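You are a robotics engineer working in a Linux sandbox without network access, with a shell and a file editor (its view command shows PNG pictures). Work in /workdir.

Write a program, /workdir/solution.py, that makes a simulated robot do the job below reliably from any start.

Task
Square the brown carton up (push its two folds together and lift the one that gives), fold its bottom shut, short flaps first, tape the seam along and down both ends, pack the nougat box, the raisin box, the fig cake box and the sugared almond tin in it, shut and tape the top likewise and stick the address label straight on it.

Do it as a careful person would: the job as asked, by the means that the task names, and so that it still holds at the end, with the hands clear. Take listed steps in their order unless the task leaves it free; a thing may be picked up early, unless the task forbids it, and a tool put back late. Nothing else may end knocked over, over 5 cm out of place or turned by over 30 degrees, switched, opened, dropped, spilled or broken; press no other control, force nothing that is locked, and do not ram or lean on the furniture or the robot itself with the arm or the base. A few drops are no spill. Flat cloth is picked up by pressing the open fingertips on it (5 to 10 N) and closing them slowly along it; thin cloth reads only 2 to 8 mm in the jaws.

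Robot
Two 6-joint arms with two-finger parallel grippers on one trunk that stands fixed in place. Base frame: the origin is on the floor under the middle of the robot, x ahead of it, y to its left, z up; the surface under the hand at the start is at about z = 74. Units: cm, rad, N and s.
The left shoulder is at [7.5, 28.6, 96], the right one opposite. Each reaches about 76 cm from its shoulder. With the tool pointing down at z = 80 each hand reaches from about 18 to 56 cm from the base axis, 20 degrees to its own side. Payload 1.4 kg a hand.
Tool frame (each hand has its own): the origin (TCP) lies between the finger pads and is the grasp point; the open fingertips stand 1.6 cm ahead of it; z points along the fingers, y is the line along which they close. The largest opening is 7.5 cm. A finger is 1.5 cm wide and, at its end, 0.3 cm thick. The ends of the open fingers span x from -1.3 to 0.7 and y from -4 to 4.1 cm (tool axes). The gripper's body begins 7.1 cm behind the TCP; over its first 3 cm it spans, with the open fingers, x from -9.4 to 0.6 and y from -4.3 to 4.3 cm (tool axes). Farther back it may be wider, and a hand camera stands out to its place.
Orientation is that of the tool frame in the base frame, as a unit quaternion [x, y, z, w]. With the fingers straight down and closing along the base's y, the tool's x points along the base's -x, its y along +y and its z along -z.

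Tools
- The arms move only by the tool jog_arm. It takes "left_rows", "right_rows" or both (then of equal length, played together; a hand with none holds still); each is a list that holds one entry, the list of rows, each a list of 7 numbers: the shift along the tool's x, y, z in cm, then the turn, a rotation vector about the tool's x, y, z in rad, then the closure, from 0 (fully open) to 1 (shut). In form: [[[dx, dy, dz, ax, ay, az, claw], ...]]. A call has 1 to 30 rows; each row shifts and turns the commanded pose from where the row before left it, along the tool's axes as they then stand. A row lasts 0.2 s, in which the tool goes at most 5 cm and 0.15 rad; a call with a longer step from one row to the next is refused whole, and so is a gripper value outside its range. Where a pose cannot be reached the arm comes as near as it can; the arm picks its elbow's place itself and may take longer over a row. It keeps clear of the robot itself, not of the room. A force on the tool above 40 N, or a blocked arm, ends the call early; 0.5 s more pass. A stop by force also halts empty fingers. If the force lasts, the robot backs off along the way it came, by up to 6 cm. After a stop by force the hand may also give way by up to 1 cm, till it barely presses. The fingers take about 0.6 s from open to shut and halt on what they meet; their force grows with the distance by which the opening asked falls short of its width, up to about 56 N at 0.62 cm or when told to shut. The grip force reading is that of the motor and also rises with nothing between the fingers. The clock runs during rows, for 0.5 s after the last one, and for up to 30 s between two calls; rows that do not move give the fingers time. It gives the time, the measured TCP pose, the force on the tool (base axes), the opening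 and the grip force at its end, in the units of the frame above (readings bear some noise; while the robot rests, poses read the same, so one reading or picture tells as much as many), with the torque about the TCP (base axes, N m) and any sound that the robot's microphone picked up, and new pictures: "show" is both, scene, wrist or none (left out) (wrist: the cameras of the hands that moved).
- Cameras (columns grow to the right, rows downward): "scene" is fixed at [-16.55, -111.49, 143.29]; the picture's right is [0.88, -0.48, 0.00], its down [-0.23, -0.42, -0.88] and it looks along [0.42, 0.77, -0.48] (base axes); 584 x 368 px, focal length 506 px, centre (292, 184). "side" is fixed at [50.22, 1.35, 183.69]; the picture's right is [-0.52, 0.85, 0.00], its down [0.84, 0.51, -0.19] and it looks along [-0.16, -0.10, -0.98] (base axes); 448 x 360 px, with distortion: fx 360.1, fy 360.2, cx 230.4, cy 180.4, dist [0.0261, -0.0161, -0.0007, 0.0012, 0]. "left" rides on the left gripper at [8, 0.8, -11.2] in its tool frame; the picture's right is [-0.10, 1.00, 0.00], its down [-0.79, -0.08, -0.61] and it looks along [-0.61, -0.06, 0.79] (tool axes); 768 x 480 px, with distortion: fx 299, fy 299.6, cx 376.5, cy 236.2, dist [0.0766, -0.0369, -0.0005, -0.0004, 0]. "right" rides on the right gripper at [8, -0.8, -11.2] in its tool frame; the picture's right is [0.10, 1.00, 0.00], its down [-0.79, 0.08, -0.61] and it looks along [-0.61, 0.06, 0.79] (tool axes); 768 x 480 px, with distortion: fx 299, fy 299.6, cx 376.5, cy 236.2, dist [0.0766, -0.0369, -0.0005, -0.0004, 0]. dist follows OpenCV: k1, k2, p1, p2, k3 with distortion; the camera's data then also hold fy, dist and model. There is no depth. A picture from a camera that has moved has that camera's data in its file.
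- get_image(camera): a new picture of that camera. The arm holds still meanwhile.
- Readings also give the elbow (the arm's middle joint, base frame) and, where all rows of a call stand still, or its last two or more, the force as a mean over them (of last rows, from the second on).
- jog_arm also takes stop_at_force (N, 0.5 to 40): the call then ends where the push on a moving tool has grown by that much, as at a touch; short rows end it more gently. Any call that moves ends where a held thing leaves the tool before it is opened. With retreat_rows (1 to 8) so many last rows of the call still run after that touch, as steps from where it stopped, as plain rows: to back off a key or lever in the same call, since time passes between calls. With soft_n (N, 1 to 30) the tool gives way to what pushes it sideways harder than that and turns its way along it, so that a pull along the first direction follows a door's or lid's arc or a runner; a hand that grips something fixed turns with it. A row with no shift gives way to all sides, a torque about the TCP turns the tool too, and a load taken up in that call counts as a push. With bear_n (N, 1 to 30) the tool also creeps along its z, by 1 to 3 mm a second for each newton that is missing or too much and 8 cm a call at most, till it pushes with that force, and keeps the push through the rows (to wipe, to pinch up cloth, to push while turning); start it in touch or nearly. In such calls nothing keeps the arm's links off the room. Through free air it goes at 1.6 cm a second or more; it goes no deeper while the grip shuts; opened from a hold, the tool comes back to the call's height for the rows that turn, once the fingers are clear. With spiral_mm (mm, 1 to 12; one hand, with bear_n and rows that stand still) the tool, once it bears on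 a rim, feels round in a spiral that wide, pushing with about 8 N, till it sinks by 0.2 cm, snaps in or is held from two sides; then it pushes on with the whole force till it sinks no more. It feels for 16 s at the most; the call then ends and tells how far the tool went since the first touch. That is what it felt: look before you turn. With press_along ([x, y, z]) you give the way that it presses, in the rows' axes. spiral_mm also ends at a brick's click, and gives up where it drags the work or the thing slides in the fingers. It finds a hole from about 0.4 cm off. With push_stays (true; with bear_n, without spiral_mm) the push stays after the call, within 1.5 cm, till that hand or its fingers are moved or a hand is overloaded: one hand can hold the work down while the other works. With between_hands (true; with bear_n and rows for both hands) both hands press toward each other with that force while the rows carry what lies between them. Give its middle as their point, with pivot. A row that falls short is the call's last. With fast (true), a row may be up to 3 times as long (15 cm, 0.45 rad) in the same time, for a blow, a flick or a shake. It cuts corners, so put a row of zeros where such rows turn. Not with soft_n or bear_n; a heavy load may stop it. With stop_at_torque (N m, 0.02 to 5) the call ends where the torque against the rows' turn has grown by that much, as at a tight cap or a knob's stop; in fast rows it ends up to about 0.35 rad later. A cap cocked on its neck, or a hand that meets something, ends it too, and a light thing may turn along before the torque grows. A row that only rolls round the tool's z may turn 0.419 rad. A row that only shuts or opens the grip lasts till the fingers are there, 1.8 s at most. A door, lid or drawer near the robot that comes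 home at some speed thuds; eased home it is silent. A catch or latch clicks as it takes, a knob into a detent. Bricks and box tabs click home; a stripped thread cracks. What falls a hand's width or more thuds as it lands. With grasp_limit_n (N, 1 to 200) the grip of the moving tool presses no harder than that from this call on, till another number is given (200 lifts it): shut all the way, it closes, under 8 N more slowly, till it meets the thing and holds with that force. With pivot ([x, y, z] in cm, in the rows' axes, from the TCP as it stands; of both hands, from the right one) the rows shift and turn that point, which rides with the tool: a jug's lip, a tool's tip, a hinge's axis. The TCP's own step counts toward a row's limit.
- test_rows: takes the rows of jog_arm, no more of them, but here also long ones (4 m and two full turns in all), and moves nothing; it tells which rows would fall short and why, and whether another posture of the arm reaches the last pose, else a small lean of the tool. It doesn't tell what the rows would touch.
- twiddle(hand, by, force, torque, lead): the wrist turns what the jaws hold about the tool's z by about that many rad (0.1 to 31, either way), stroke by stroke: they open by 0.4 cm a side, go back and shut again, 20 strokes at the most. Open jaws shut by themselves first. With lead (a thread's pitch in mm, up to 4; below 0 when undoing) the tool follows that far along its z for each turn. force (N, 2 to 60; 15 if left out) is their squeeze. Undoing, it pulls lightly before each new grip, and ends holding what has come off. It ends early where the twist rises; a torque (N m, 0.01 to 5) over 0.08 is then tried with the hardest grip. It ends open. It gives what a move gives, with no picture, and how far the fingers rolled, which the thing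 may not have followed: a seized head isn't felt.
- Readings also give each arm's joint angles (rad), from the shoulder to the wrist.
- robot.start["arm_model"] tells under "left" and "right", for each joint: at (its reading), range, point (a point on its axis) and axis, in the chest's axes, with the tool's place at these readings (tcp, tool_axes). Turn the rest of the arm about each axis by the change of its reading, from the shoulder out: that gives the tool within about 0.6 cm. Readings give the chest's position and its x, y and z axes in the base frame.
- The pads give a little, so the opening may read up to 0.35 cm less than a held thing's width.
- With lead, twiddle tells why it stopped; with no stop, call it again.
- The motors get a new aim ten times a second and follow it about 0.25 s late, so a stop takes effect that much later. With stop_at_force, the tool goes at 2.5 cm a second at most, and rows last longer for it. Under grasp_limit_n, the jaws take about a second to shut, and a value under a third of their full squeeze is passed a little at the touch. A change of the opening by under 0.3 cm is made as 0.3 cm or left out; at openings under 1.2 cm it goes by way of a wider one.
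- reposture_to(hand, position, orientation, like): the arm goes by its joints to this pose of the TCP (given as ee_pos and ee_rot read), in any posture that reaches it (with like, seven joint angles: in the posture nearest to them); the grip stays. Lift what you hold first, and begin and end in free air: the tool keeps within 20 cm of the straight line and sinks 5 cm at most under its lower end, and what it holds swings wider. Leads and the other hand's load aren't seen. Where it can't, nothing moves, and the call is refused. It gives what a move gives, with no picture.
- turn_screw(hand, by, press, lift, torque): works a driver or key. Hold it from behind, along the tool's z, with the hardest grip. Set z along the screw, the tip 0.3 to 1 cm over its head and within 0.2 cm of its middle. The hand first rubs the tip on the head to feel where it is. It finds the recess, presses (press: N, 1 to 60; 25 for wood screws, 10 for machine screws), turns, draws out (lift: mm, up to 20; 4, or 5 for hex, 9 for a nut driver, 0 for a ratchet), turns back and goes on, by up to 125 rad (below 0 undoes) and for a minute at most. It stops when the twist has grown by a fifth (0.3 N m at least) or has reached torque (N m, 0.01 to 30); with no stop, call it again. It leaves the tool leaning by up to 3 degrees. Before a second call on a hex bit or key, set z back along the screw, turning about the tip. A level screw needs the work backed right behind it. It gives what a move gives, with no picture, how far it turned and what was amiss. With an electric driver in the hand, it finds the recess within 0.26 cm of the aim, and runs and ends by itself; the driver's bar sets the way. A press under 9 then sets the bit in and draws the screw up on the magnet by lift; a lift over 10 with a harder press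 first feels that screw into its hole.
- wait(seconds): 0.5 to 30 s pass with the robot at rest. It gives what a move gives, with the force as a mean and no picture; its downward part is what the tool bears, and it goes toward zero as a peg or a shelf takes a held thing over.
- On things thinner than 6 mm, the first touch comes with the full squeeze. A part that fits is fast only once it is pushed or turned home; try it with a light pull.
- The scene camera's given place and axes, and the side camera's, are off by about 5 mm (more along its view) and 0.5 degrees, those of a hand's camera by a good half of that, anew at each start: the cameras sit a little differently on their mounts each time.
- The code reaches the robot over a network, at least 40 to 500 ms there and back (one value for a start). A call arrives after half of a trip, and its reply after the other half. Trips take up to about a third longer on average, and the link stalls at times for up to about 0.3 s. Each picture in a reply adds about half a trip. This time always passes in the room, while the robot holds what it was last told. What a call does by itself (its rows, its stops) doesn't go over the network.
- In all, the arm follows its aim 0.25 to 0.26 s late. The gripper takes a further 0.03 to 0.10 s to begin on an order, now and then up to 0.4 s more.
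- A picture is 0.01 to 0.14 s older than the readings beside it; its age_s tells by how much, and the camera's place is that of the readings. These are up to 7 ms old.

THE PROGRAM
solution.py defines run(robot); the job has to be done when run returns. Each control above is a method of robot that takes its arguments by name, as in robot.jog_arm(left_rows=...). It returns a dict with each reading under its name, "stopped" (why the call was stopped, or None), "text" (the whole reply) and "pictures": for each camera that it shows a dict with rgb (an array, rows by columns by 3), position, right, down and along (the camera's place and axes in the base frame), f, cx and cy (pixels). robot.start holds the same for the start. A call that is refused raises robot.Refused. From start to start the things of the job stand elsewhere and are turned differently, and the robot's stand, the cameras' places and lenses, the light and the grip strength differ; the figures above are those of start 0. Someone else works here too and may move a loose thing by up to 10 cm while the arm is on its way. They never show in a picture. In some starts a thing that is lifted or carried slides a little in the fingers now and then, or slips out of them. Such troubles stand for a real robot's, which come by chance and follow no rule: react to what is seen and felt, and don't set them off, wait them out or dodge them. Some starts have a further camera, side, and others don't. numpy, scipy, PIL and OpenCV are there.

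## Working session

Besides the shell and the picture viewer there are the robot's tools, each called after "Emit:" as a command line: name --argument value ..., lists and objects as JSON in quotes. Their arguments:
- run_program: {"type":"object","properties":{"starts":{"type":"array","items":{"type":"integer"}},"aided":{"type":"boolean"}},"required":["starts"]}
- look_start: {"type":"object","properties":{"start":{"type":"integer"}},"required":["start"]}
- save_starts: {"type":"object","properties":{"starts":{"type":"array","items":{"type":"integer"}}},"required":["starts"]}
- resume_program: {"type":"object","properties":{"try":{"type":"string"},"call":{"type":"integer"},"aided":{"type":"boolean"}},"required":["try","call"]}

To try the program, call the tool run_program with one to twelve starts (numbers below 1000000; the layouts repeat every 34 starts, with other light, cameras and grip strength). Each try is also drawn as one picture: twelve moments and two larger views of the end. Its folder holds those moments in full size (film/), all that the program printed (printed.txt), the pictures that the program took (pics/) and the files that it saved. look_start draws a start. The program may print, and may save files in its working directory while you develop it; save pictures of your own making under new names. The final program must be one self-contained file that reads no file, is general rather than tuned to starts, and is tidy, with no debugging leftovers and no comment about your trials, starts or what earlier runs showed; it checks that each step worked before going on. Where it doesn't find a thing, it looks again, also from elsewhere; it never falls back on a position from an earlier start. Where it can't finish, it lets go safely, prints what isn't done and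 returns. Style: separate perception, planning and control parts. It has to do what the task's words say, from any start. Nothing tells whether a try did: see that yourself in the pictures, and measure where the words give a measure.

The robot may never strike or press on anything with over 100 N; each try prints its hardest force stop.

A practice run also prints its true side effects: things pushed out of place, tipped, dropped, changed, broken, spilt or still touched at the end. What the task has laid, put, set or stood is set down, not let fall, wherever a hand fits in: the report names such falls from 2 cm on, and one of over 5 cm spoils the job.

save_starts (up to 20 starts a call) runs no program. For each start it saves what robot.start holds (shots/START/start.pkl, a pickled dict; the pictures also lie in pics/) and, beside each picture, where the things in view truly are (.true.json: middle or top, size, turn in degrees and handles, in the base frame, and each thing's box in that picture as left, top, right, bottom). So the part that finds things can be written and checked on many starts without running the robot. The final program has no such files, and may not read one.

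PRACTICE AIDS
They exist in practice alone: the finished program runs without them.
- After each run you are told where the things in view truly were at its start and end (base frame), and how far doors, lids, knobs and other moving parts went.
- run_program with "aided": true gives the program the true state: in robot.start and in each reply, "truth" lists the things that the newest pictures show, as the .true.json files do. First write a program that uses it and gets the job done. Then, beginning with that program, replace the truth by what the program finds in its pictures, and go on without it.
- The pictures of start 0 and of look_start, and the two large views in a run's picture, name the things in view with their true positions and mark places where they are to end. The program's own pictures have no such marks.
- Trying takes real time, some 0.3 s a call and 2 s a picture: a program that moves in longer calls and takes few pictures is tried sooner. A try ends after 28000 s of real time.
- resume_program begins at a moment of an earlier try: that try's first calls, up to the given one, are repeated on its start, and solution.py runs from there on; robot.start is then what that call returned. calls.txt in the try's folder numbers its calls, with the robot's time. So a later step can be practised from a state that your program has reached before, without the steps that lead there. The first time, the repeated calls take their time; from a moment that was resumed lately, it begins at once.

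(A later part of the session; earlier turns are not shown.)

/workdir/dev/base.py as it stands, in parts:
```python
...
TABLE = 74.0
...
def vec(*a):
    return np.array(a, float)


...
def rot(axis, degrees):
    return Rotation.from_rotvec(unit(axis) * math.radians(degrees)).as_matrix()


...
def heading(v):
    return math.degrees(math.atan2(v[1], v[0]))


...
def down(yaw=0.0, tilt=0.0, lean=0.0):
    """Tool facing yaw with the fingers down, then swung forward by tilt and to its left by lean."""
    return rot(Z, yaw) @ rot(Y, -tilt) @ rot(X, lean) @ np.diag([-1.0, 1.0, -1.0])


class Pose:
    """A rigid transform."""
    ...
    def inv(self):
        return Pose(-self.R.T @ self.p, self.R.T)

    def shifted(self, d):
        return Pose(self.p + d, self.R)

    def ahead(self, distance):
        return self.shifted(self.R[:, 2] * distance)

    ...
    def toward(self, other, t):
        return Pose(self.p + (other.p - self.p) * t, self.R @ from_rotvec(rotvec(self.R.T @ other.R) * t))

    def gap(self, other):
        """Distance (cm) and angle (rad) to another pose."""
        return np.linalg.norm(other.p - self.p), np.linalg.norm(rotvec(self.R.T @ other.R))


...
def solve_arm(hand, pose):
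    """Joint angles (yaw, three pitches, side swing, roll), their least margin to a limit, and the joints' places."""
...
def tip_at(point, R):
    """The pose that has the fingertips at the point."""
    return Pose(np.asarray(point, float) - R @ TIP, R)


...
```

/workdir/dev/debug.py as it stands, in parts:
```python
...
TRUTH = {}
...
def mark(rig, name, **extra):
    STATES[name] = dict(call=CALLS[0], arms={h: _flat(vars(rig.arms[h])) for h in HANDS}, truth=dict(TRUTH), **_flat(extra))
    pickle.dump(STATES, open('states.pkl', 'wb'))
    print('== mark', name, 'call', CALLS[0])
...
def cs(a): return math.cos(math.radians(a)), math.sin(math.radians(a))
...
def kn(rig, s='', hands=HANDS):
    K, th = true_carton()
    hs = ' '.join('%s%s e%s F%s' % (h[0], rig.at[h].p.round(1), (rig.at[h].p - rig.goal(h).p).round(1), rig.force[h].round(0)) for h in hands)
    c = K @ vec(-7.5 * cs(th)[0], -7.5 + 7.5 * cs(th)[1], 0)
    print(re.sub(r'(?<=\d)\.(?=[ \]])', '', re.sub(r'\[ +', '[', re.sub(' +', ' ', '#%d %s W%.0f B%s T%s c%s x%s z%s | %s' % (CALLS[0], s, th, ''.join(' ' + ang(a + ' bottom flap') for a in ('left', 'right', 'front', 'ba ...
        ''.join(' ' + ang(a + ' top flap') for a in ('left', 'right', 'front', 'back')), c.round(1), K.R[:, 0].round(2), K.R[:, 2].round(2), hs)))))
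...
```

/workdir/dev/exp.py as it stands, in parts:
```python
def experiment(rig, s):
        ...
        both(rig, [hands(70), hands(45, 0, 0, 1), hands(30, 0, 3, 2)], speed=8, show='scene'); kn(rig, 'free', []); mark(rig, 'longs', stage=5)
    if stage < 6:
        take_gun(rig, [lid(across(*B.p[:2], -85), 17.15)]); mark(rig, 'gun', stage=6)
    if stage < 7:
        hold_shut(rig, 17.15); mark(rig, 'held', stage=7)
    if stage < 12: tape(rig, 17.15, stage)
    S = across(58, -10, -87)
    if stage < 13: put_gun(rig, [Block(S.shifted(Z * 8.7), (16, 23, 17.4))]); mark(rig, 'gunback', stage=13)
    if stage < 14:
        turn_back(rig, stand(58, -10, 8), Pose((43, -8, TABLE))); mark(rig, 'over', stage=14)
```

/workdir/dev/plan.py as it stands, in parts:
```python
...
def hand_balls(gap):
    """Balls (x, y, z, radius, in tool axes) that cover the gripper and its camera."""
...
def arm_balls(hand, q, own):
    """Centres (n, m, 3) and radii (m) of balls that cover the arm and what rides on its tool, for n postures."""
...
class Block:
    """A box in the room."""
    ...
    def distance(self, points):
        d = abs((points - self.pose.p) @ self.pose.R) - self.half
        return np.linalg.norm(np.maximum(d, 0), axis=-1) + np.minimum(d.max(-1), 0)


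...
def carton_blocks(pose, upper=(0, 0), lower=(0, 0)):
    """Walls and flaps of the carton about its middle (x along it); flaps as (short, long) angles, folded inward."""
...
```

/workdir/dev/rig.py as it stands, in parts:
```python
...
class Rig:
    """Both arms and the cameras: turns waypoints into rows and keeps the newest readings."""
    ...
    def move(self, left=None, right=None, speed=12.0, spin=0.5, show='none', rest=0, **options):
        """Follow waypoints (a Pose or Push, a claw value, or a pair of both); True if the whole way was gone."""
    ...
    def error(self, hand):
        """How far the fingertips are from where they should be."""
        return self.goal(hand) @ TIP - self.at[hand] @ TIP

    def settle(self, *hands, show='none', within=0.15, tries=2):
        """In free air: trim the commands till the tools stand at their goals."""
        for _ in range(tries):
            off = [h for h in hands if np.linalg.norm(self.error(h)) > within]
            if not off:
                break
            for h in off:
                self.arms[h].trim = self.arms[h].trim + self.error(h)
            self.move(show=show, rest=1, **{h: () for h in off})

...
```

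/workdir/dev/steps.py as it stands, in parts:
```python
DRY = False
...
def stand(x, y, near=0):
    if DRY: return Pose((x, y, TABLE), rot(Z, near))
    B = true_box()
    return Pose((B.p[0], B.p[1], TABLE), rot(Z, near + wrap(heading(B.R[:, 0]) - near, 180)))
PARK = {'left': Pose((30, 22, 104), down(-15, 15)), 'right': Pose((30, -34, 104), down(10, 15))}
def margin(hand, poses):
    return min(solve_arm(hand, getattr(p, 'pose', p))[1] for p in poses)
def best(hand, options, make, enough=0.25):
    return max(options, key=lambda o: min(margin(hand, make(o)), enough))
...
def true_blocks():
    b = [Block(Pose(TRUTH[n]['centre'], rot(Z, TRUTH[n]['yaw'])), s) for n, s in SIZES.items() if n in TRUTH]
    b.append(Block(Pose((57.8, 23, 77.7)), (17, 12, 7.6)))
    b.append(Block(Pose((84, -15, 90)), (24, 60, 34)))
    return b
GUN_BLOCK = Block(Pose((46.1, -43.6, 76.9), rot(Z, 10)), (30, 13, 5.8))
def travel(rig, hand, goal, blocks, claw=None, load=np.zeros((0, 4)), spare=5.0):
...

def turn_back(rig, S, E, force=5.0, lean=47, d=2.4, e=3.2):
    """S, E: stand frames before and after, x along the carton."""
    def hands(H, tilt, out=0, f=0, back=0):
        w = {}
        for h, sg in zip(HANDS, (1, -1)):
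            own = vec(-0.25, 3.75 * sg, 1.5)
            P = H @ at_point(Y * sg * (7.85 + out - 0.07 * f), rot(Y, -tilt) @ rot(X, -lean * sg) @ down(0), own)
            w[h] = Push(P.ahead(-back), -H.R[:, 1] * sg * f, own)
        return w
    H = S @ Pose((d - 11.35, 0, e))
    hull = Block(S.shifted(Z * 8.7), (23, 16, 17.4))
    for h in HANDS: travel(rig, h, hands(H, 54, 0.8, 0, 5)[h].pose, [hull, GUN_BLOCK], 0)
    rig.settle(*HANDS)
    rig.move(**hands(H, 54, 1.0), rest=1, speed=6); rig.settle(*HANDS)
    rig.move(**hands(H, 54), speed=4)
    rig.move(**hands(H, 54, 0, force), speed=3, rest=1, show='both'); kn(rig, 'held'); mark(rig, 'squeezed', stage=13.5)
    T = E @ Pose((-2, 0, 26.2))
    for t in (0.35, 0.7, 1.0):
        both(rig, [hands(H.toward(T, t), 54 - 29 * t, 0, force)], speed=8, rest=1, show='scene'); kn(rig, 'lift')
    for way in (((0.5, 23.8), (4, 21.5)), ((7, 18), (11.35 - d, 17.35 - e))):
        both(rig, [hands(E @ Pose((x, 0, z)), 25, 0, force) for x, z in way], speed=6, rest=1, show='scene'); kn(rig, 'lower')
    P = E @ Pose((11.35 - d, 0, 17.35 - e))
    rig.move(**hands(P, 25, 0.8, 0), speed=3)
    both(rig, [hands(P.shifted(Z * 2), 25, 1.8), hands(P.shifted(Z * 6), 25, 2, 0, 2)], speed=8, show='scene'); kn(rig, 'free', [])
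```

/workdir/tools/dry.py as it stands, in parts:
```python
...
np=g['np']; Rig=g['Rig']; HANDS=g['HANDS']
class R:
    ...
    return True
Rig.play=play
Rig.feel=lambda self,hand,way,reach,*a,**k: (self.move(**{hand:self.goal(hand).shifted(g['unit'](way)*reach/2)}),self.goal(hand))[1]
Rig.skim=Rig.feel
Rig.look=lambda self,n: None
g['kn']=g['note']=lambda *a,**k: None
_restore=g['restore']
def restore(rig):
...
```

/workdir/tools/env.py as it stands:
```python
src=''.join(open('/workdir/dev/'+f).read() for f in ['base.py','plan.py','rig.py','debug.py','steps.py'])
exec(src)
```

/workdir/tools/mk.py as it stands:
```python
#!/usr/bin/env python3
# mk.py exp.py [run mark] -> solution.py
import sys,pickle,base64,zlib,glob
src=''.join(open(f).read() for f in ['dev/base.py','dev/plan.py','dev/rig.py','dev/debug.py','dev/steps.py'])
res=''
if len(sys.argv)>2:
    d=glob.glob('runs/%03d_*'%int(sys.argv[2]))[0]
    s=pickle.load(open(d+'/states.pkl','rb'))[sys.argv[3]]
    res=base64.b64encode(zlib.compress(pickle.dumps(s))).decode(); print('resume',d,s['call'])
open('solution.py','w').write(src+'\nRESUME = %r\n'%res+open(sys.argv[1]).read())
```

View /workdir/view/a.png

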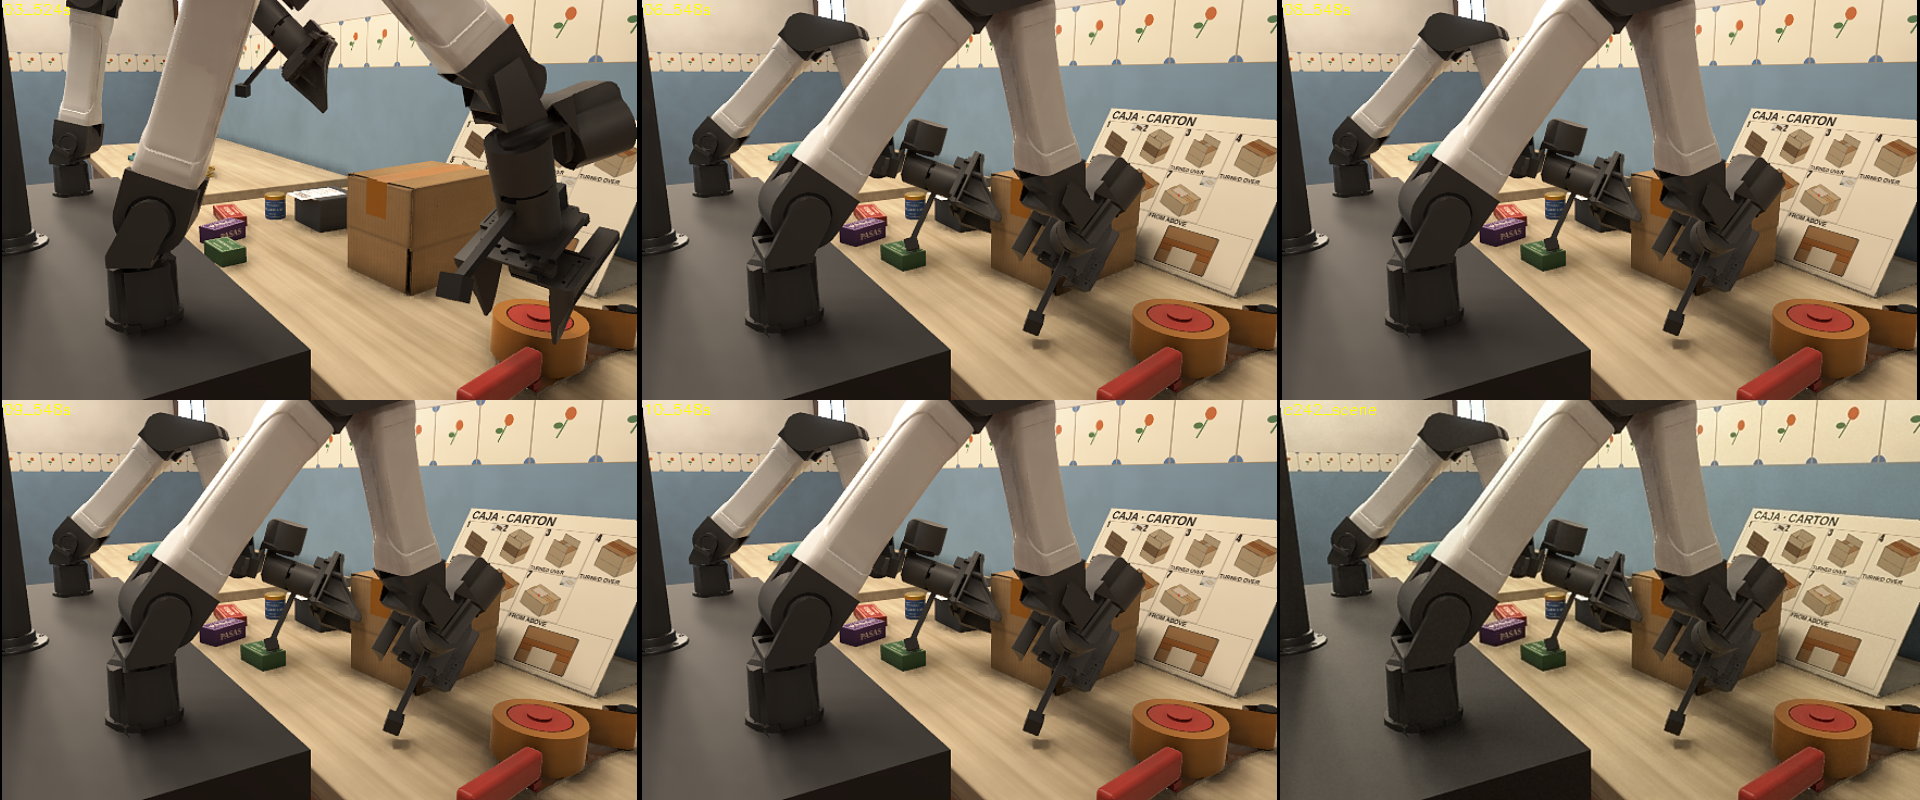

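```bash
cd /workdir
python3 - <<'E'
s=open('dev/rig.py').read()
s=s.replace("off = [h for h in hands if np.linalg.norm(self.error(h)) > within]","off = [h for h in hands if within < np.linalg.norm(self.error(h)) < 2.2]")
open('dev/rig.py','w').write(s)
s=open('dev/steps.py').read()
s=s.replace("H, 54","H, 42").replace("54 - 29 * t","42 - 17 * t").replace("d=2.4, e=3.2","d=2.3, e=3.3")
s=s.replace("    b.append(Block(Pose((57.8, 23, 77.7))","    if 'fig cake box' not in TRUTH: b.append(Block(Pose((29.1, 12.1, 75.5), rot(Z, 95)), (8, 5, 3)))\n    b.append(Block(Pose((57.8, 23, 77.7))")
open('dev/steps.py','w').write(s)
E
python3 tools/mk.py dev/exp.py 78 gunback; python3 tools/dry.py | grep -o -e 'DRY.*' -e 'travel.*' -e 'dry.*' -e '.*Error.*' | head -30; grep -c . runs/082*/printed.txt; grep travel runs/082*/printed.txt
```

```text
resume runs/078_start42 233
dry time 27 s, calls 245
2
```

Emit:
resume_program --try "078_start42" --call 233 --aided true

```text
start 42: the program ran to its end; ended at 560 s after 15 calls; force stops 0; side effects: none; picture: runs/083_start42/film.png
truly, at the start (base frame, cm): brown carton middle [44.7, -4.5, 74.2], turned -90.0 degrees; nougat box middle [39.6, 37.1, 75.2], turned -98.0 degrees; brown carton inside top [40.5, -4.5, 81.8], turned -90.0 degrees; raisin box middle [32.9, 23.4, 75.8], turned 22.0 degrees; fig cake box middle [29.1, 12.1, 75.5], turned 95.0 degrees; sugared almond tin middle [50.3, 34.2, 76.9], turned -42.0 degrees; address label middle [55.2, 23.0, 81.5], turned -90.0 degrees; brown carton front bottom flap middle [36.1, -4.5, 74.2], turned to 0.0 degrees (shut 90.0, open 0.0); brown carton left bottom flap middle [36.5, -1.0, 74.8], turned to 0.0 degrees (shut 90.0, open 0.0); brown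 carton back bottom flap middle [36.1, -19.5, 75.1], turned to 0.0 degrees (shut 90.0, open 0.0); brown carton left wall middle [44.7, -1.0, 74.8], turned to 2.0 degrees (shut 90.0, open 0.0); brown carton right bottom flap middle [36.5, -23.0, 74.4], turned to -0.0 degrees (shut 90.0, open 0.0); brown carton back wall middle [44.7, -19.5, 75.1], turned to 178.0 degrees (shut 90.0, open 0.0); brown carton right wall middle [44.7, -23.0, 74.4], turned to 2.0 degrees (shut 90.0, open 0.0); label feeder middle [57.8, 23.0, 77.7], turned -90.0 degrees; brown carton left top flap middle [52.9, -1.0, 74.8], turned to 0.0 degrees (shut 90.0, open 0.0)
truly, at the end (base frame, cm): brown carton middle [62.8, 0.9, 86.4], turned 171.0 degrees; nougat box middle [39.6, 37.1, 75.2], turned -98.0 degrees; brown carton inside top [61.6, -6.6, 90.6], turned 171.0 degrees; raisin box middle [32.9, 23.4, 75.8], turned 22.0 degrees; fig cake box middle [29.1, 12.1, 75.5], turned 95.0 degrees; sugared almond tin middle [50.3, 34.2, 76.9], turned -42.0 degrees; address label middle [55.2, 23.0, 81.5], turned -90.0 degrees; brown carton right bottom flap middle [54.0, -5.5, 90.8], turned to 89.9 degrees (shut 90.0, open 0.0); brown carton right wall middle [50.3, -4.8, 86.4], turned to 87.9 degrees (shut 90.0, open 0.0); brown carton back bottom flap middle [60.4, -10.4, 91.2], turned to 90.2 degrees (shut 90.0, open 0.0); brown carton front bottom flap middle [62.2, -2.8, 91.2], turned to 90.2 degrees (shut 90.0, open 0.0); brown carton back wall middle [59.8, -14.1, 86.4], turned to 92.1 degrees (shut 90.0, open 0.0); brown carton right top flap middle [50.3, -4.8, 78.2], turned to 0.2 degrees (shut 90.0, open 0.0); brown carton left bottom flap middle [68.6, -7.7, 90.8], turned to 89.9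 degrees (shut 90.0, open 0.0); brown carton back top flap middle [59.8, -14.0, 77.8], turned to 1.4 degrees (shut 90.0, open 0.0); brown carton front top flap middle [62.8, 0.9, 77.8], turned to -0.1 degrees (shut 90.0, open 0.0)
truly, parts that move: brown carton front bottom flap turns from 90 (shut) to 0 (open) degrees: 0 at the start, 0 to 90.3 on the way, 90.2 at the end; brown carton left bottom flap turns from 90 (shut) to 0 (open) degrees: 0 at the start, 0 to 90 on the way, 89.9 at the end; brown carton back bottom flap turns from 90 (shut) to 0 (open) degrees: 0 at the start, 0 to 90.2 on the way, 90.2 at the end; brown carton left wall turns from 90 (shut) to 0 (open) degrees: 2 at the start, 2 to 2 on the way, 2 at the end; brown carton right bottom flap turns from 90 (shut) to 0 (open) degrees: -0 at the start, -0 to 90 on the way, 89.9 at the end; brown carton back wall turns from 90 (shut) to 0 (open) degrees: 178 at the start, 92.1 to 178 on the way, 92.1 at the end; brown carton right wall turns from 90 (shut) to 0 (open) degrees: 2 at the start, 2 to 87.9 on the way, 87.9 at the end; brown carton left top flap turns from 90 (shut) to 0 (open) degrees: 0 at the start, 0 to 0 on the way, 0 at the end
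#241 held W88 B 90 90 90 90 T 0~ 0 1 0 c[59.7 -8.3 86.4] x[1 -0.09 -0 ] z[-0 0 -1] | l[44.7 -6.7 81 ] e[-0.9 -1.6 1 ] F[-1 1 0] r[45.2 -15.4 79.8] e[-1.8 1.7 -0.2] F[1 0 -0]
== mark squeezed call 241
#242 lift W88 B 90 90 90 90 T 0~ 0 1 0 c[59.7 -8.3 86.4] x[1 -0.09 -0 ] z[-0 0 -1] | l[42.7 -5.8 89.8] e[-0.6 -1.9 1.6] F[0 -0 -1] r[42.8 -14.2 88.8] e[-1.4 1.8 0.6] F[1 0 -1]
#243 lift W88 B 90 90 90 90 T 0~ 0 1 0 c[59.7 -8.3 86.4] x[1 -0.09 -0 ] z[-0 0 -1] | l[40.4 -4.6 97.7] e[-0.6 -1.8 1.3] F[0 0 -1] r[40.4 -13.3 97.2] e[-1.1 1.6 0.7] F[-1 0 -0]
#244 lift W88 B 90 90 90 90 T 0~ 0 1 0 c[59.7 -8.3 86.4] x[1 -0.09 -0 ] z[-0 0 -1] | l[38.6 -3.6 104.5] e[-0.6 -1.6 1 ] F[-0 -0 -1] r[38.2 -12.5 104.2] e[-0.9 1.5 0.7] F[1 -1 -2]
#245 lower W88 B 90 90 90 90 T 0~ 0 1 0 c[59.7 -8.3 86.4] x[1 -0.09 -0 ] z[-0 0 -1] | l[44.3 -3.7 99.6] e[-0.9 -1.8 0.8] F[-2 0 -0] r[44.1 -12.2 99.5] e[-1.1 1.8 0.7] F[-2 -0 1]
#246 lower W88 B 90 90 90 90 T 0~ 0 2 -1 c[61.9 -7.5 86.4] x[1 -0.1 -0 ] z[-0 0 -1] | l[49.4 -4.4 95.4] e[-0.9 -2.4 4 ] F[-5 2 6] r[49 -11.5 95.7] e[-1.2 2.6 4.4] F[-6 -4 9]
#248 free W88 B 90 90 90 90 T 0~ 0 -0 1 c[61.3 -6.6 86.4] x[0.99 -0.16 -0 ] z[-0 0 -1] | 
== mark over call 248
```

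```bash
cd /workdir
sed -i 's/H, 42/H, 54/g; s/42 - 17 \* t/54 - 29 * t/' dev/steps.py
cat > tools/packsearch.py <<'E'
exec(open('/workdir/tools/env.py').read())
import itertools
def own_balls(gap):
    b=hand_balls(gap); b[-1]=(8.4,0.8,-12,1.6); return b
def slot(hand,S,x,y,z,offs,gap=6.0):
    bl=carton_blocks(S.shifted(Z*5.15),(0,0),(90,90))
    bl=[b for i,b in enumerate(bl) if i%3<2]
    opts=list(itertools.product((0,180),range(-30,41,5),range(-18,19,3),offs))
    qs=[];ms=[];keep=[]
    for o in opts:
        r,t,l,s=o
        P=S@tip_at((x+s,y,z),rot(X,l)@down(r,t))
        a=[solve_arm(hand,P.shifted(Z*d)) for d in (0,4,9)]
        m=min(v[1] for v in a)
        if m>0.05: qs+= [v[0] for v in a]; ms.append(m); keep.append(o)
    if not qs: return -9,None
    c,r=arm_balls(hand,np.array(qs),own_balls(gap))
    c,r=np.delete(c,[0,1,2,3,4],1),np.delete(r,[0,1,2,3,4])
    d=np.min([(b.distance(c)-r).min(1) for b in bl],0).reshape(-1,3).min(1)
    sc=np.minimum(d,np.array(ms)*10)
    k=int(np.argmax(sc)); return sc[k],keep[k]
if __name__=='__main__':
  for hand,sx,sy in (('left',41.5,-3.5),('left',38,0),('left',44,-8),('right',42,-12)):
    for hd in (-40,0,45,64,90):
        S=Pose((sx,sy,74),rot(Z,hd))
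        a=[slot(hand,S,*p) for p in ((0,3,1.4,(-2.5,0,2.5)),(0,-3,1.4,(-2.5,0,2.5)),(4.5,3,1.8,(-2.5,0)),(4.5,-3,1.8,(-2.5,0)),(-4.5,3,1.8,(2.5,0)),(-4.5,-3,1.8,(2.5,0)),(5.8,3,4.2,(0,)),(-5.8,3,4.2,(0,)),(5.8,-3,4.2,(0,)),(-5.8,-3,4.2,(0,)))]
        print(hand,sx,sy,hd,*['%.1f'%v[0] for v in a],a[0][1],a[1][1])
E
time python3 tools/packsearch.py
```

```text
left 41.5 -3.5 -40 0.3 0.3 0.3 0.3 0.4 0.4 0.6 0.2 0.6 0.6 (0, 10, 12, -2.5) (0, 10, -18, -2.5)
left 41.5 -3.5 0 0.1 0.4 0.1 0.3 0.1 0.4 0.6 0.2 0.6 0.6 (0, 10, 9, -2.5) (0, 10, -12, 2.5)
left 41.5 -3.5 45 -0.6 0.6 -0.5 0.7 -0.5 0.7 -0.3 -0.2 0.8 0.6 (0, 5, 3, 0) (180, -5, -18, 0)
left 41.5 -3.5 64 -0.3 0.6 -0.2 0.4 -0.2 0.9 -0.2 0.1 0.8 0.6 (180, 15, 6, -2.5) (0, -5, -18, 0)
left 41.5 -3.5 90 0.0 0.4 0.1 0.4 0.1 0.3 0.2 0.6 0.8 0.6 (180, 25, 9, 2.5) (180, 10, -15, -2.5)
left 38 0 -40 0.3 0.3 0.3 0.3 0.4 0.4 0.6 0.8 0.6 0.6 (0, 10, 15, -2.5) (0, 10, -18, -2.5)
left 38 0 0 0.1 0.4 0.1 0.3 0.1 0.4 0.6 0.2 0.6 0.6 (0, 10, 9, 2.5) (0, 10, -18, 2.5)
left 38 0 45 -0.6 0.6 -0.5 0.7 -0.5 0.7 0.1 0.1 0.8 0.6 (0, 5, 3, 0) (180, -5, -18, 0)
left 38 0 64 -0.3 0.6 -0.2 0.4 -0.2 0.9 0.1 0.1 0.8 0.6 (180, 10, 6, -2.5) (0, -5, -18, 0)
left 38 0 90 0.1 0.4 0.1 0.4 0.1 0.3 0.2 0.6 0.8 0.6 (180, 10, 9, -2.5) (180, 10, -18, -2.5)
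left 44 -8 -40 0.0 0.3 0.0 0.1 0.0 0.0 0.5 0.2 0.6 0.2 (0, 25, 9, -2.5) (0, 10, -18, -2.5)
left 44 -8 0 0.0 0.3 -0.0 0.1 0.0 0.4 -0.0 -0.2 0.6 0.2 (0, 25, 9, -2.5) (0, 10, -15, -2.5)
left 44 -8 45 -1.0 0.6 -1.0 0.7 -1.0 0.7 -1.2 -1.2 0.7 0.6 (180, -5, 0, 2.5) (0, -5, -18, 0)
left 44 -8 64 -0.6 0.6 -0.5 0.4 -0.5 0.9 -0.6 -0.6 0.7 0.6 (180, 20, 3, 0) (0, -5, -18, 0)
left 44 -8 90 0.0 0.3 0.0 0.4 -0.0 0.1 -0.2 -0.0 0.2 0.6 (180, 25, 9, 2.5) (180, 10, -18, 2.5)
right 42 -12 -40 0.6 -0.2 0.9 -0.2 0.4 -0.2 0.6 0.8 0.4 0.1 (180, -5, 18, 0) (0, 10, -6, 2.5)
right 42 -12 0 0.4 0.3 0.3 0.3 0.4 0.1 0.6 0.8 0.6 0.5 (0, 10, 12, 2.5) (0, 10, -12, -2.5)
right 42 -12 45 0.3 0.3 0.2 0.3 0.4 0.4 0.6 0.6 0.6 0.6 (0, 10, 12, -2.5) (0, 10, -15, -2.5)
right 42 -12 64 0.1 0.4 0.1 0.3 0.1 0.4 0.6 0.2 0.6 0.6 (0, 10, 9, -2.5) (0, 10, -15, 2.5)
right 42 -12 90 -0.2 0.6 -0.2 0.9 -0.2 0.4 0.4 0.2 0.6 0.6 (0, 0, 6, 0) (180, -5, -18, 0)
real	0m21.602s
user	0m21.535s
sys	0m0.091s
```

```bash
cd /workdir; cat >> dev/steps.py <<'E'
GOODS = {'nougat box': (13, 5.2, 2.4), 'fig cake box': (8, 5, 3), 'raisin box': (8.5, 5, 3.6), 'sugared almond tin': (5.2, 5.2, 5.8)}
SLOTS = {'nougat box': (-3.5, -4.0, -15, 1.5, -12), 'fig cake box': (-4.7, 1.9, -2, 2.5, -14), 'raisin box': (4.7, 1.9, -2, 2.6, -14), 'sugared almond tin': (6.2, -3.9, -14, 0, -24)}
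def item_grip(name, s, tilt, lean=0):
    return tip_at((s, 0, max(0.9, GOODS[name][2] - (2.4 if 'tin' in name else 1.8))), rot(X, lean) @ down(0, tilt))
def item_load(name, G):
    l, w, h = GOODS[name]
    return np.array([(*(G.inv() @ vec(x, 0, h / 2)), math.hypot(w, h) / 2 + 0.3) for x in np.linspace(-1, 1, 3) * (l - w) / 2])
def slot_path(C, name):
    x, y, lean, s, tilt = SLOTS[name]
    at = lambda y, z, lean: C @ Pose((x, y, z + abs(cs(lean)[1]) * 2.6), rot(X, lean) @ rot(Z, 180 * (x > 0))) @ item_grip(name, s, tilt)
    side = -1.5 + 0.35 * (y + 1.5) + lean * 0.07
    return [at(-2.5, 19.3, -22), at(side - 0.5, 12, min(lean, -10)), at(side + 0.3, 8.5, min(lean, -5)), at(y, 4.2 if 'tin' in name else 3.6, lean), at(y, 0.5, lean)]
def true_item(name):
    t = TRUTH[name]; return Pose((*t['centre'][:2], TABLE), rot(Z, t['yaw']))
def pick(rig, name, P, blocks):
    travel(rig, 'left', P.ahead(-6), blocks, 0); rig.settle('left', show='wrist')
    rig.move(left=P.ahead(-2.5), speed=6, rest=1); rig.settle('left')
    rig.move(left=P, speed=4, rest=1); rig.settle('left')
    rig.move(left=1, rest=6, grasp_limit_n=12, show='both'); print(name, 'gap', rig.gap['left'], rig.reply['left_gripper_force'], rig.error('left'))
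    rig.arms['left'].weight = 1.2
    rig.move(left=P.shifted(Z * 8), speed=8, rest=1); TRUTH.pop(name, None); HELD.add(name)
HELD = set()
def let_down(rig, name, way, back):
    for P in way[:-1]:
        rig.move(left=P, speed=7, rest=1); e = rig.error('left'); rig.settle('left', tries=1, within=0.3); print('   e', e, rig.force['left'], end='')
    rig.move(left=way[-1], speed=3, rest=1, show='both'); print('   e', rig.error('left'), rig.force['left'], TRUTH.get(name, {}).get('centre'))
    rig.arms['left'].weight = 0
    rig.move(left=1 - (GOODS[name][1] + 0.9) / 7.5, rest=3)
    rig.move(left=back, speed=8, rest=1, show='both'); print({k: v for k, v in TRUTH.get(name, {}).items() if k in ('centre', 'yaw', 'tilt', 'call')})
def pack(rig, name, C):
    hull = Block(C.shifted(Z * 8.7), (23, 16, 17.4))
    way = slot_path(C, name); G = item_grip(name, *SLOTS[name][3:]); I = true_item(name)
    picks = [I @ Pose(R=rot(Z, a)) @ G for a in range(0, 360, 15 if 'tin' in name else 180)]
    P = best('left', picks, lambda P: [P, P.ahead(-6), P.shifted(Z * 8)])
    pick(rig, name, P, [hull])
    travel(rig, 'left', way[0], [hull], load=item_load(name, G)); rig.settle('left', show='wrist')
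    let_down(rig, name, way[1:], way[-2::-1]); kn(rig, 'packed', [])
def park(rig, name, target, blocks, s=0, tilts=(0, 15, 30)):
    I = true_item(name)
    options = [(I @ Pose(R=rot(Z, a)), item_grip(name, s, t)) for a in range(0, 360, 15 if 'tin' in name else 180) for t in tilts]
    I, G = best('left', options, lambda o: [o[0] @ o[1], (o[0] @ o[1]).shifted(Z * 8), target @ o[1]])
    pick(rig, name, I @ G, blocks)
    P = target @ G
    travel(rig, 'left', P.shifted(Z * 6), blocks, load=item_load(name, G)); rig.settle('left')
    let_down(rig, name, [P.shifted(Z * 2), P.shifted(Z * 0.1)], [P.ahead(-7)])
E
sed -i "s/    if 'fig cake box' not in TRUTH: b.append.*//; s/for n, s in SIZES.items() if n in TRUTH\]/for n, s in SIZES.items() if n in TRUTH and TRUTH[n]['centre'][1] > 9]/" dev/steps.py
cat > tools/packsearch.py <<'E'
exec(open('/workdir/tools/env.py').read())
def own_balls(gap):
    b=hand_balls(gap); b[-1]=(8.4,0.8,-12,1.6); return b
for st in ((41.5,-3.5,64),(39,-1.5,50),(37,0,50),(41,3,55),(36,-5,45)):
    C=Pose((*st[:2],74),rot(Z,st[2])); bl=[b for i,b in enumerate(carton_blocks(C.shifted(Z*5.15),(0,0),(90,90))) if i%3<2]
    print(st)
    for n in GOODS:
        w=slot_path(C,n); ps=[a.toward(b,t) for a,b in zip(w,w[1:]) for t in (0,.33,.66)]+w[-1:]
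        qs=[solve_arm('left',p) for p in ps]
        c,r=arm_balls('left',np.array([q[0] for q in qs]),own_balls(5.4))
        d=np.min([b.distance(c)-r for b in bl],0)
        print('  %-8s m'%n[:8],np.array([q[1] for q in qs[::3]]),'fing',d[:,1:19].min(1)[3::3].round(1),'body',d[:,19:28].min(1)[3::3].round(1),'cam %.1f'%d[:,31].min(),'wrist',d[:,[0,28,32,33]].min(0).round(1))
E
python3 tools/packsearch.py
```

```text
(41.5, -3.5, 64)
  nougat b m [0.29 0.3  0.29 0.3  0.3 ] fing [0.3 1.  0.2 0.2] body [3.1 1.6 1.2 1.2] cam 1.6 wrist [ 3.3  2.8  1.  -0.5]
  fig cake m [0.3  0.29 0.29 0.29 0.29] fing [2.3 1.8 0.2 0.2] body [3.2 1.5 0.5 0.5] cam 1.9 wrist [2.  1.9 0.6 0.4]
  raisin b m [0.25 0.2  0.18 0.34 0.38] fing [2.5 1.8 0.1 0.1] body [3.6 1.5 0.4 0.4] cam 2.1 wrist [ 2.   1.8  0.7 -1.6]
  sugared  m [0.22 0.12 0.29 0.3  0.35] fing [1.1 1.2 0.3 0.3] body [4.  2.3 1.2 1.2] cam 2.2 wrist [ 3.4  3.7  1.9 -0.9]
(39, -1.5, 50)
  nougat b m [0.55 0.54 0.55 0.54 0.54] fing [0.3 1.  0.2 0.2] body [3.1 1.6 1.2 1.2] cam 1.6 wrist [ 3.3  2.8  1.  -0.7]
  fig cake m [0.56 0.56 0.56 0.56 0.56] fing [2.3 1.8 0.2 0.2] body [3.2 1.5 0.5 0.5] cam 1.9 wrist [2.  1.9 0.6 0.2]
  raisin b m [0.55 0.5  0.49 0.61 0.7 ] fing [2.5 1.8 0.1 0.1] body [3.6 1.5 0.4 0.4] cam 2.1 wrist [ 2.   1.8  0.7 -0.4]
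  sugared  m [0.53 0.52 0.66 0.67 0.67] fing [1.1 1.2 0.3 0.3] body [4.  2.3 1.2 1.2] cam 2.2 wrist [ 3.4  3.7  1.9 -0.8]
(37, 0, 50)
  nougat b m [0.55 0.54 0.55 0.54 0.54] fing [0.3 1.  0.2 0.2] body [3.1 1.6 1.2 1.2] cam 1.6 wrist [ 3.3  2.8  1.  -0.7]
  fig cake m [0.56 0.56 0.56 0.56 0.56] fing [2.3 1.8 0.2 0.2] body [3.2 1.5 0.5 0.5] cam 1.9 wrist [2.  1.9 0.6 0.2]
  raisin b m [0.59 0.56 0.56 0.68 0.71] fing [2.5 1.8 0.1 0.1] body [3.6 1.5 0.4 0.4] cam 2.1 wrist [ 2.   1.8  0.7 -0.5]
  sugared  m [0.57 0.58 0.69 0.68 0.68] fing [1.1 1.2 0.3 0.3] body [4.  2.3 1.2 1.2] cam 2.2 wrist [ 3.4  3.7  1.9 -0.8]
(41, 3, 55)
  nougat b m [0.57 0.57 0.57 0.57 0.57] fing [0.3 1.  0.2 0.2] body [3.1 1.6 1.2 1.2] cam 1.6 wrist [ 3.3  2.8  1.  -0.8]
  fig cake m [0.58 0.58 0.58 0.58 0.58] fing [2.3 1.8 0.2 0.2] body [3.2 1.5 0.5 0.5] cam 1.9 wrist [2.  1.9 0.6 0.1]
  raisin b m [0.59 0.54 0.54 0.66 0.68] fing [2.5 1.8 0.1 0.1] body [3.6 1.5 0.4 0.4] cam 2.1 wrist [ 2.   1.8  0.7 -0.3]
  sugared  m [0.57 0.58 0.66 0.65 0.65] fing [1.1 1.2 0.3 0.3] body [4.  2.3 1.2 1.2] cam 2.2 wrist [ 3.4  3.7  1.9 -0.8]
(36, -5, 45)
  nougat b m [0.53 0.53 0.53 0.53 0.53] fing [0.3 1.  0.2 0.2] body [3.1 1.6 1.2 1.2] cam 1.6 wrist [ 3.3  2.8  1.  -0.7]
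  fig cake m [0.54 0.54 0.54 0.54 0.54] fing [2.3 1.8 0.2 0.2] body [3.2 1.5 0.5 0.5] cam 1.9 wrist [2.  1.9 0.6 0.2]
  raisin b m [0.54 0.48 0.47 0.59 0.68] fing [2.5 1.8 0.1 0.1] body [3.6 1.5 0.4 0.4] cam 2.1 wrist [ 2.   1.8  0.7 -0.4]
  sugared  m [0.51 0.5  0.64 0.68 0.68] fing [1.1 1.2 0.3 0.3] body [4.  2.3 1.2 1.2] cam 2.2 wrist [ 3.4  3.7  1.9 -0.8]
```

```bash
cd /workdir; python3 - <<'E'
s=open('dev/steps.py').read()
s=s.replace("(-4.7, 1.9, -2, 2.5, -14)","(-4.7, 1.7, -4, 2.5, -14)").replace("(4.7, 1.9, -2, 2.6, -14)","(4.7, 1.7, -5, 2.6, -14)")
s+='''def bring(rig, S, E, hinge, lift=0.4):
    """S, E: stand frames (x along the carton). Pinch an upright flap and move the carton."""
    options = [(h, Pose(R=rot(Z, a)) @ tip_at((x, 7.67 if a % 180 == 0 else 11.17, hinge + 4.8), down(r, t)))
               for h in HANDS for a in (0, 90, 180, 270) for x in (0,) for r in (0, 180) for t in (0, 15, 30, 45)]
    path = lambda G: [(S @ G).ahead(-5)] + [S.toward(E, t).shifted(Z * lift) @ G for t in np.linspace(0, 1, 6)] + [E @ G, (E @ G).ahead(-5)]
    h, G = max(options, key=lambda o: min(margin(o[0], path(o[1])), 0.3) + 0.01 * (o[0] == 'right'))
    way = path(G); hull = Block(S.shifted(Z * (hinge + 7.5) / 2), (23, 16, hinge + 7.5))
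    o = HANDS[h == 'left']; travel(rig, o, PARK[o], [hull, GUN_BLOCK])
    travel(rig, h, way[0], [hull, GUN_BLOCK], 0.3); rig.settle(h)
    rig.move(**{h: S @ G}, speed=6, rest=1); rig.settle(h)
    rig.move(**{h: 1}, rest=5, grasp_limit_n=30); kn(rig, 'pinch %s %.2f' % (h, rig.gap[h]), [h])
    rig.move(**{h: way[1:-1]}, speed=7, rest=1); rig.settle(h)
    rig.move(**{h: 0.6}, rest=3); rig.move(**{h: way[-1]}, speed=8, show='scene'); kn(rig, 'brought', [])
    travel(rig, h, PARK[h], [Block(E.shifted(Z * (hinge + 7.5) / 2), (23, 16, hinge + 7.5)), GUN_BLOCK])
'''
open('dev/steps.py','w').write(s)
s=open('dev/exp.py').read()
s=s[:s.index('    if stage < 14:')]
s+='''    for n, c, y in (('nougat box', (39.6, 37.1, 75.2), -98), ('raisin box', (32.9, 23.4, 75.8), 22), ('fig cake box', (29.1, 12.1, 75.5) if stage < 13.2 else (44, 22, 75.5), 95), ('sugared almond tin', (50.3, 34.2, 76.9), -42)):
        if stage < 16: TRUTH.setdefault(n, dict(centre=c, yaw=y, call=0))
    if stage < 13.2:
        park(rig, 'fig cake box', Pose((43, 22, TABLE), rot(Z, -70)), [Block(S.shifted(Z * 8.7), (16, 23, 17.4))]); mark(rig, 'parked', stage=13.2)
    if stage < 14:
        turn_back(rig, stand(58, -10, 8), Pose((43, -8, TABLE))); mark(rig, 'over', stage=14)
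    if stage < 15:
        bring(rig, stand(43, -8, 0), Pose((40, -2.5, TABLE), rot(Z, 55)), 9.95); mark(rig, 'brought', stage=15)
    for i, n in enumerate(GOODS):
        if stage < 16 + i:
            pack(rig, n, stand(40, -2.5, 55)); mark(rig, 'pack%d' % i, stage=16 + i)
'''
s=s.replace("(44, 22, 75.5), 95)","(43, 22, 75.5), 95 if stage < 13.2 else -70)")
open('dev/exp.py','w').write(s)
s=open('dev/steps.py').read()
s=s.replace("; TRUTH.pop(name, None); HELD.add(name)","; TRUTH.pop(name, None)").replace("HELD = set()\n","")
s=s.replace("[P.shifted(Z * 2), P.shifted(Z * 0.1)], [P.ahead(-7)])","[P.shifted(Z * 2), P.shifted(Z * 0.1)], [P.ahead(-7)])\n    if DRY: TRUTH[name] = dict(centre=target.p + Z * 1.5, yaw=heading(target.R[:, 0]))")
open('dev/steps.py','w').write(s)
s=open('tools/dry.py').read()
s=s.replace("Rig.play=play","Rig.play=play\nRig.reply={}\n_init=Rig.__init__\ndef init(self,robot):\n    _init(self,robot); self.reply=dict(self.reply,left_gripper_force=0)\nRig.__init__=init")
open('tools/dry.py','w').write(s)
E
python3 tools/mk.py dev/exp.py 78 gunback; python3 tools/dry.py | grep -o -e 'DRY.*' -e 'travel.*' -e 'dry.*' -e '.*Error.*' -e 'no route' | head -30
```

```text
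resume runs/078_start42 233
DRY #242 let_down:1031 park:1048 left feeder/board [-0.5 18.1]
DRY #243 let_down:1032 park:1048 left feeder/board [ 0.4 18.1]
travel left margin 0.32 [-0.44  0.91  1.19  1.21  0.17 -0.76] room [ 2.1  -2.66] [ 6.9 21.8 27.2 -2.7  7.   4.1 10.8  0.6 15.6 34.2]
DRY #278 pick:1020 pack:1038 left feeder/board [ 0.6 15.6]
DRY #279 pick:1021 pack:1038 left feeder/board [-0.6 15.7]
DRY #280 pick:1022 pack:1038 left feeder/board [-1.1 15.9]
dry time 223 s, calls 317
```

```bash
cd /workdir; sed -i 's/(43, 22, /(30, 34.5, /g; s/else -70)/else 90)/; s/rot(Z, -70)/rot(Z, 90)/' dev/exp.py
python3 - <<'E'
s=open('dev/steps.py').read()
s=s.replace("travel(rig, 'left', way[0], [hull], load=item_load(name, G)); rig.settle('left', show='wrist')\n    let_down(rig, name, way[1:], way[-2::-1])","travel(rig, 'left', way[0].shifted(Z * 3), [hull], load=item_load(name, G)); rig.settle('left', show='wrist')\n    let_down(rig, name, way, way[-2::-1] + [way[0].shifted(Z * 2)])")
open('dev/steps.py','w').write(s)
E
python3 tools/mk.py dev/exp.py 78 gunback; python3 tools/dry.py | grep -o -e 'DRY.*' -e 'travel.*' -e 'dry.*' -e '.*Error.*' -e 'no route' | head -30
```

```text
resume runs/078_start42 233
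dry time 215 s, calls 317
```

Emit:
resume_program --try "078_start42" --call 233 --aided true

```text
start 42: the program ran to its end; ended at 654 s after 52 calls; force stops 0; side effects: none; picture: runs/084_start42/film.png
truly, at the start (base frame, cm): brown carton middle [44.7, -4.5, 74.2], turned -90.0 degrees; nougat box middle [39.6, 37.1, 75.2], turned -98.0 degrees; brown carton inside top [40.5, -4.5, 81.8], turned -90.0 degrees; raisin box middle [32.9, 23.4, 75.8], turned 22.0 degrees; fig cake box middle [29.1, 12.1, 75.5], turned 95.0 degrees; sugared almond tin middle [50.3, 34.2, 76.9], turned -42.0 degrees; address label middle [55.2, 23.0, 81.5], turned -90.0 degrees; brown carton front bottom flap middle [36.1, -4.5, 74.2], turned to 0.0 degrees (shut 90.0, open 0.0); brown carton left bottom flap middle [36.5, -1.0, 74.8], turned to 0.0 degrees (shut 90.0, open 0.0); brown carton back bottom flap middle [36.1, -19.5, 75.1], turned to 0.0 degrees (shut 90.0, open 0.0); brown carton left wall middle [44.7, -1.0, 74.8], turned to 2.0 degrees (shut 90.0, open 0.0); brown carton right bottom flap middle [36.5, -23.0, 74.4], turned to -0.0 degrees (shut 90.0, open 0.0); brown carton back wall middle [44.7, -19.5, 75.1], turned to 178.0 degrees (shut 90.0, open 0.0); brown carton right wall middle [44.7, -23.0, 74.4], turned to 2.0 degrees (shut 90.0, open 0.0); label feeder middle [57.8, 23.0, 77.7], turned -90.0 degrees; brown carton left top flap middle [52.9, -1.0, 74.8], turned to 0.0 degrees (shut 90.0, open 0.0)
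truly, at the end (base frame, cm): brown carton middle [34.1, 0.2, 79.0], turned 54.0 degrees; nougat box middle [39.5, 37.1, 75.2], turned -97.0 degrees; raisin box middle [32.9, 23.4, 75.8], turned 22.0 degrees; fig cake box middle [29.9, 35.2, 75.5], turned -89.0 degrees; sugared almond tin middle [50.3, 34.2, 76.9], turned -42.0 degrees; address label middle [55.2, 23.0, 81.5], turned -90.0 degrees; label feeder middle [57.8, 23.0, 77.7], turned -90.0 degrees; brown carton left top flap middle [33.8, -13.1, 87.2], turned to 1.3 degrees (shut 90.0, open 0.0); brown carton right top flap middle [47.1, 4.9, 87.2], turned to -0.3 degrees (shut 90.0, open 0.0); brown carton right wall middle [47.1, 4.9, 79.0], turned to 87.8 degrees (shut 90.0, open 0.0); brown carton left wall middle [33.8, -13.1, 79.0], turned to 87.8 degrees (shut 90.0, open 0.0); red tape gun middle [46.0, -42.3, 76.9], turned 9.0 degrees; brown carton back top flap middle [46.8, -8.5, 87.6], turned to -0.9 degrees (shut 90.0, open 0.0); brown carton right bottom flap middle [44.9, 1.7, 74.6], turned to 89.9 degrees (shut 90.0, open 0.0); brown carton front top flap middle [34.0, 0.3, 87.6], turned to -1.3 degrees (shut 90.0, open 0.0); brown carton left bottom flap middle [36.0, -10.0, 74.6], turned to 89.9 degrees (shut 90.0, open 0.0)
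truly, parts that move: brown carton front bottom flap turns from 90 (shut) to 0 (open) degrees: 0 at the start, 0 to 90.3 on the way, 90.2 at the end; brown carton left bottom flap turns from 90 (shut) to 0 (open) degrees: 0 at the start, 0 to 90 on the way, 89.9 at the end; brown carton back bottom flap turns from 90 (shut) to 0 (open) degrees: 0 at the start, 0 to 90.2 on the way, 90.2 at the end; brown carton left wall turns from 90 (shut) to 0 (open) degrees: 2 at the start, 2 to 87.8 on the way, 87.8 at the end; brown carton right bottom flap turns from 90 (shut) to 0 (open) degrees: -0 at the start, -0 to 90 on the way, 89.9 at the end; brown carton back wall turns from 90 (shut) to 0 (open) degrees: 178 at the start, 92.1 to 178 on the way, 92.2 at the end; brown carton right wall turns from 90 (shut) to 0 (open) degrees: 2 at the start, 2 to 87.9 on the way, 87.8 at the end; brown carton left top flap turns from 90 (shut) to 0 (open) degrees: 0 at the start, 0 to 2.3 on the way, 1.3 at the end
fig cake box gap 4.82 10.1 [ 0.1  -0.11  0.04]
   e [-0.1  -0.23 -0.07] [ 0.4 -0.3 -0.1]   e [ 0.05 -0.19 -0.11] [ 1.2  0.6 -0.3] [30.0, 35.2, 75.8]
{'centre': [29.9, 35.2, 75.5], 'yaw': -89.0, 'tilt': 0, 'call': 246}
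== mark parked call 246
#255 held W88 B 90 90 90 90 T 0 -0 5 5 c[58.2 -9.4 86.4] x[0.99 0.11 -0 ] z[-0 0.01 -1 ] | l[44.9 -5.8 79.9] e[-0.2 -0.7 0.6] F[0 4 0] r[45.9 -16.7 79.2] e[-0.5 0.4 -0.1] F[0 -4 1]
== mark squeezed call 255
#256 lift W88 B 90~ 90 90 90 T 0 -0 5 6 c[58.6 -8.6 89.7] x[0.9 0.08 -0.43] z[-0.43 -0.02 -0.9 ] | l[42.8 -4.7 88.4] e[-0.1 -0.7 0.6] F[-1 3 -1] r[43.3 -15.6 88 ] e[-0.5 0.5 0.1] F[-0 -3 -1]
#257 lift W88 B 90~ 90 90 90 T 2 -0 5 6 c[56.5 -8.1 89.2] x[0.44 0.04 -0.9 ] z[-0.9 -0.01 -0.44] | l[40.9 -3.6 96.8] e[0.1 -0.7 0.5] F[-0 4 -0] r[41 -14.4 96.6] e[-0.3 0.5 0.3] F[0 -3 -1]
#258 lift W88 B 90~ 90~ 90 90 T 1 -0 1 1 c[43.3 -8.7 79.5] x[-1 0.07 -0.05] z[-0.05 0 1 ] | l[38.8 -3 104.2] e[-0.4 -1 0.7] F[0 -2 0] r[38.6 -12.9 104 ] e[-0.6 1.1 0.5] F[-1 -0 0]
#259 lower W88 B 90~ 90~ 90 90 T 1 -0 1 1 c[43 -8.7 79 ] x[-1 0.07 0 ] z[0 -0 1] | l[44.3 -3.7 99.6] e[-0.9 -1.7 0.8] F[-2 0 -0] r[44.1 -12.3 99.6] e[-1.1 1.8 0.7] F[-0 1 0]
#260 lower W88 B 90~ 90 90 90 T 1 -0 6 4 c[44.4 -8.7 79.2] x[-0.99 0.11 0.02] z[0.02 -0 1 ] | l[49.4 -4.8 95.6] e[-0.9 -2.8 4.3] F[-3 2 6] r[49.4 -11.8 94.5] e[-0.8 2.2 3.1] F[-3 -0 6]
#262 free W88 B 90~ 90 90 90 T 1 -0 0 -1 c[44.8 -8.7 79 ] x[-0.99 0.16 -0 ] z[-0 -0 1] | 
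== mark over call 262
#270 pinch right 0.29 W88 B 90 90 90 90~ T 1 -0 -3 -1 c[44.7 -9.6 79.1] x[-0.99 0.14 -0 ] z[0 0.01 1 ] | r[44.8 -0.8 89.7] e[-0 0.2 -0.3] F[-1 -0 0]
#275 brought W88 B 90 90~ 90 90~ T 1 -0 -1 -1 c[40.4 -4.1 79 ] x[-0.59 -0.8 -0 ] z[-0 0 1] | 
== mark brought call 276
nougat box gap 5.11 11.4 [ 0.12 -0.22  0.2 ]
!! #284 stopped in row 6 (left hand): the held thing left the tool; the commanded pose is now the measured one
#285 abort W88 B 90~ 90 90~ 90~ T 1 -0 -1 -1 c[40.4 -4.1 79 ] x[-0.59 -0.8 -0 ] z[-0 -0 1] | l[39.7 35.6 84.9] e[0.4 0.1 8.4] F[-1 1 -0] r[29.8 -33.9 104.1] e[-0.2 0.1 0.1] F[0 1 -0]
```

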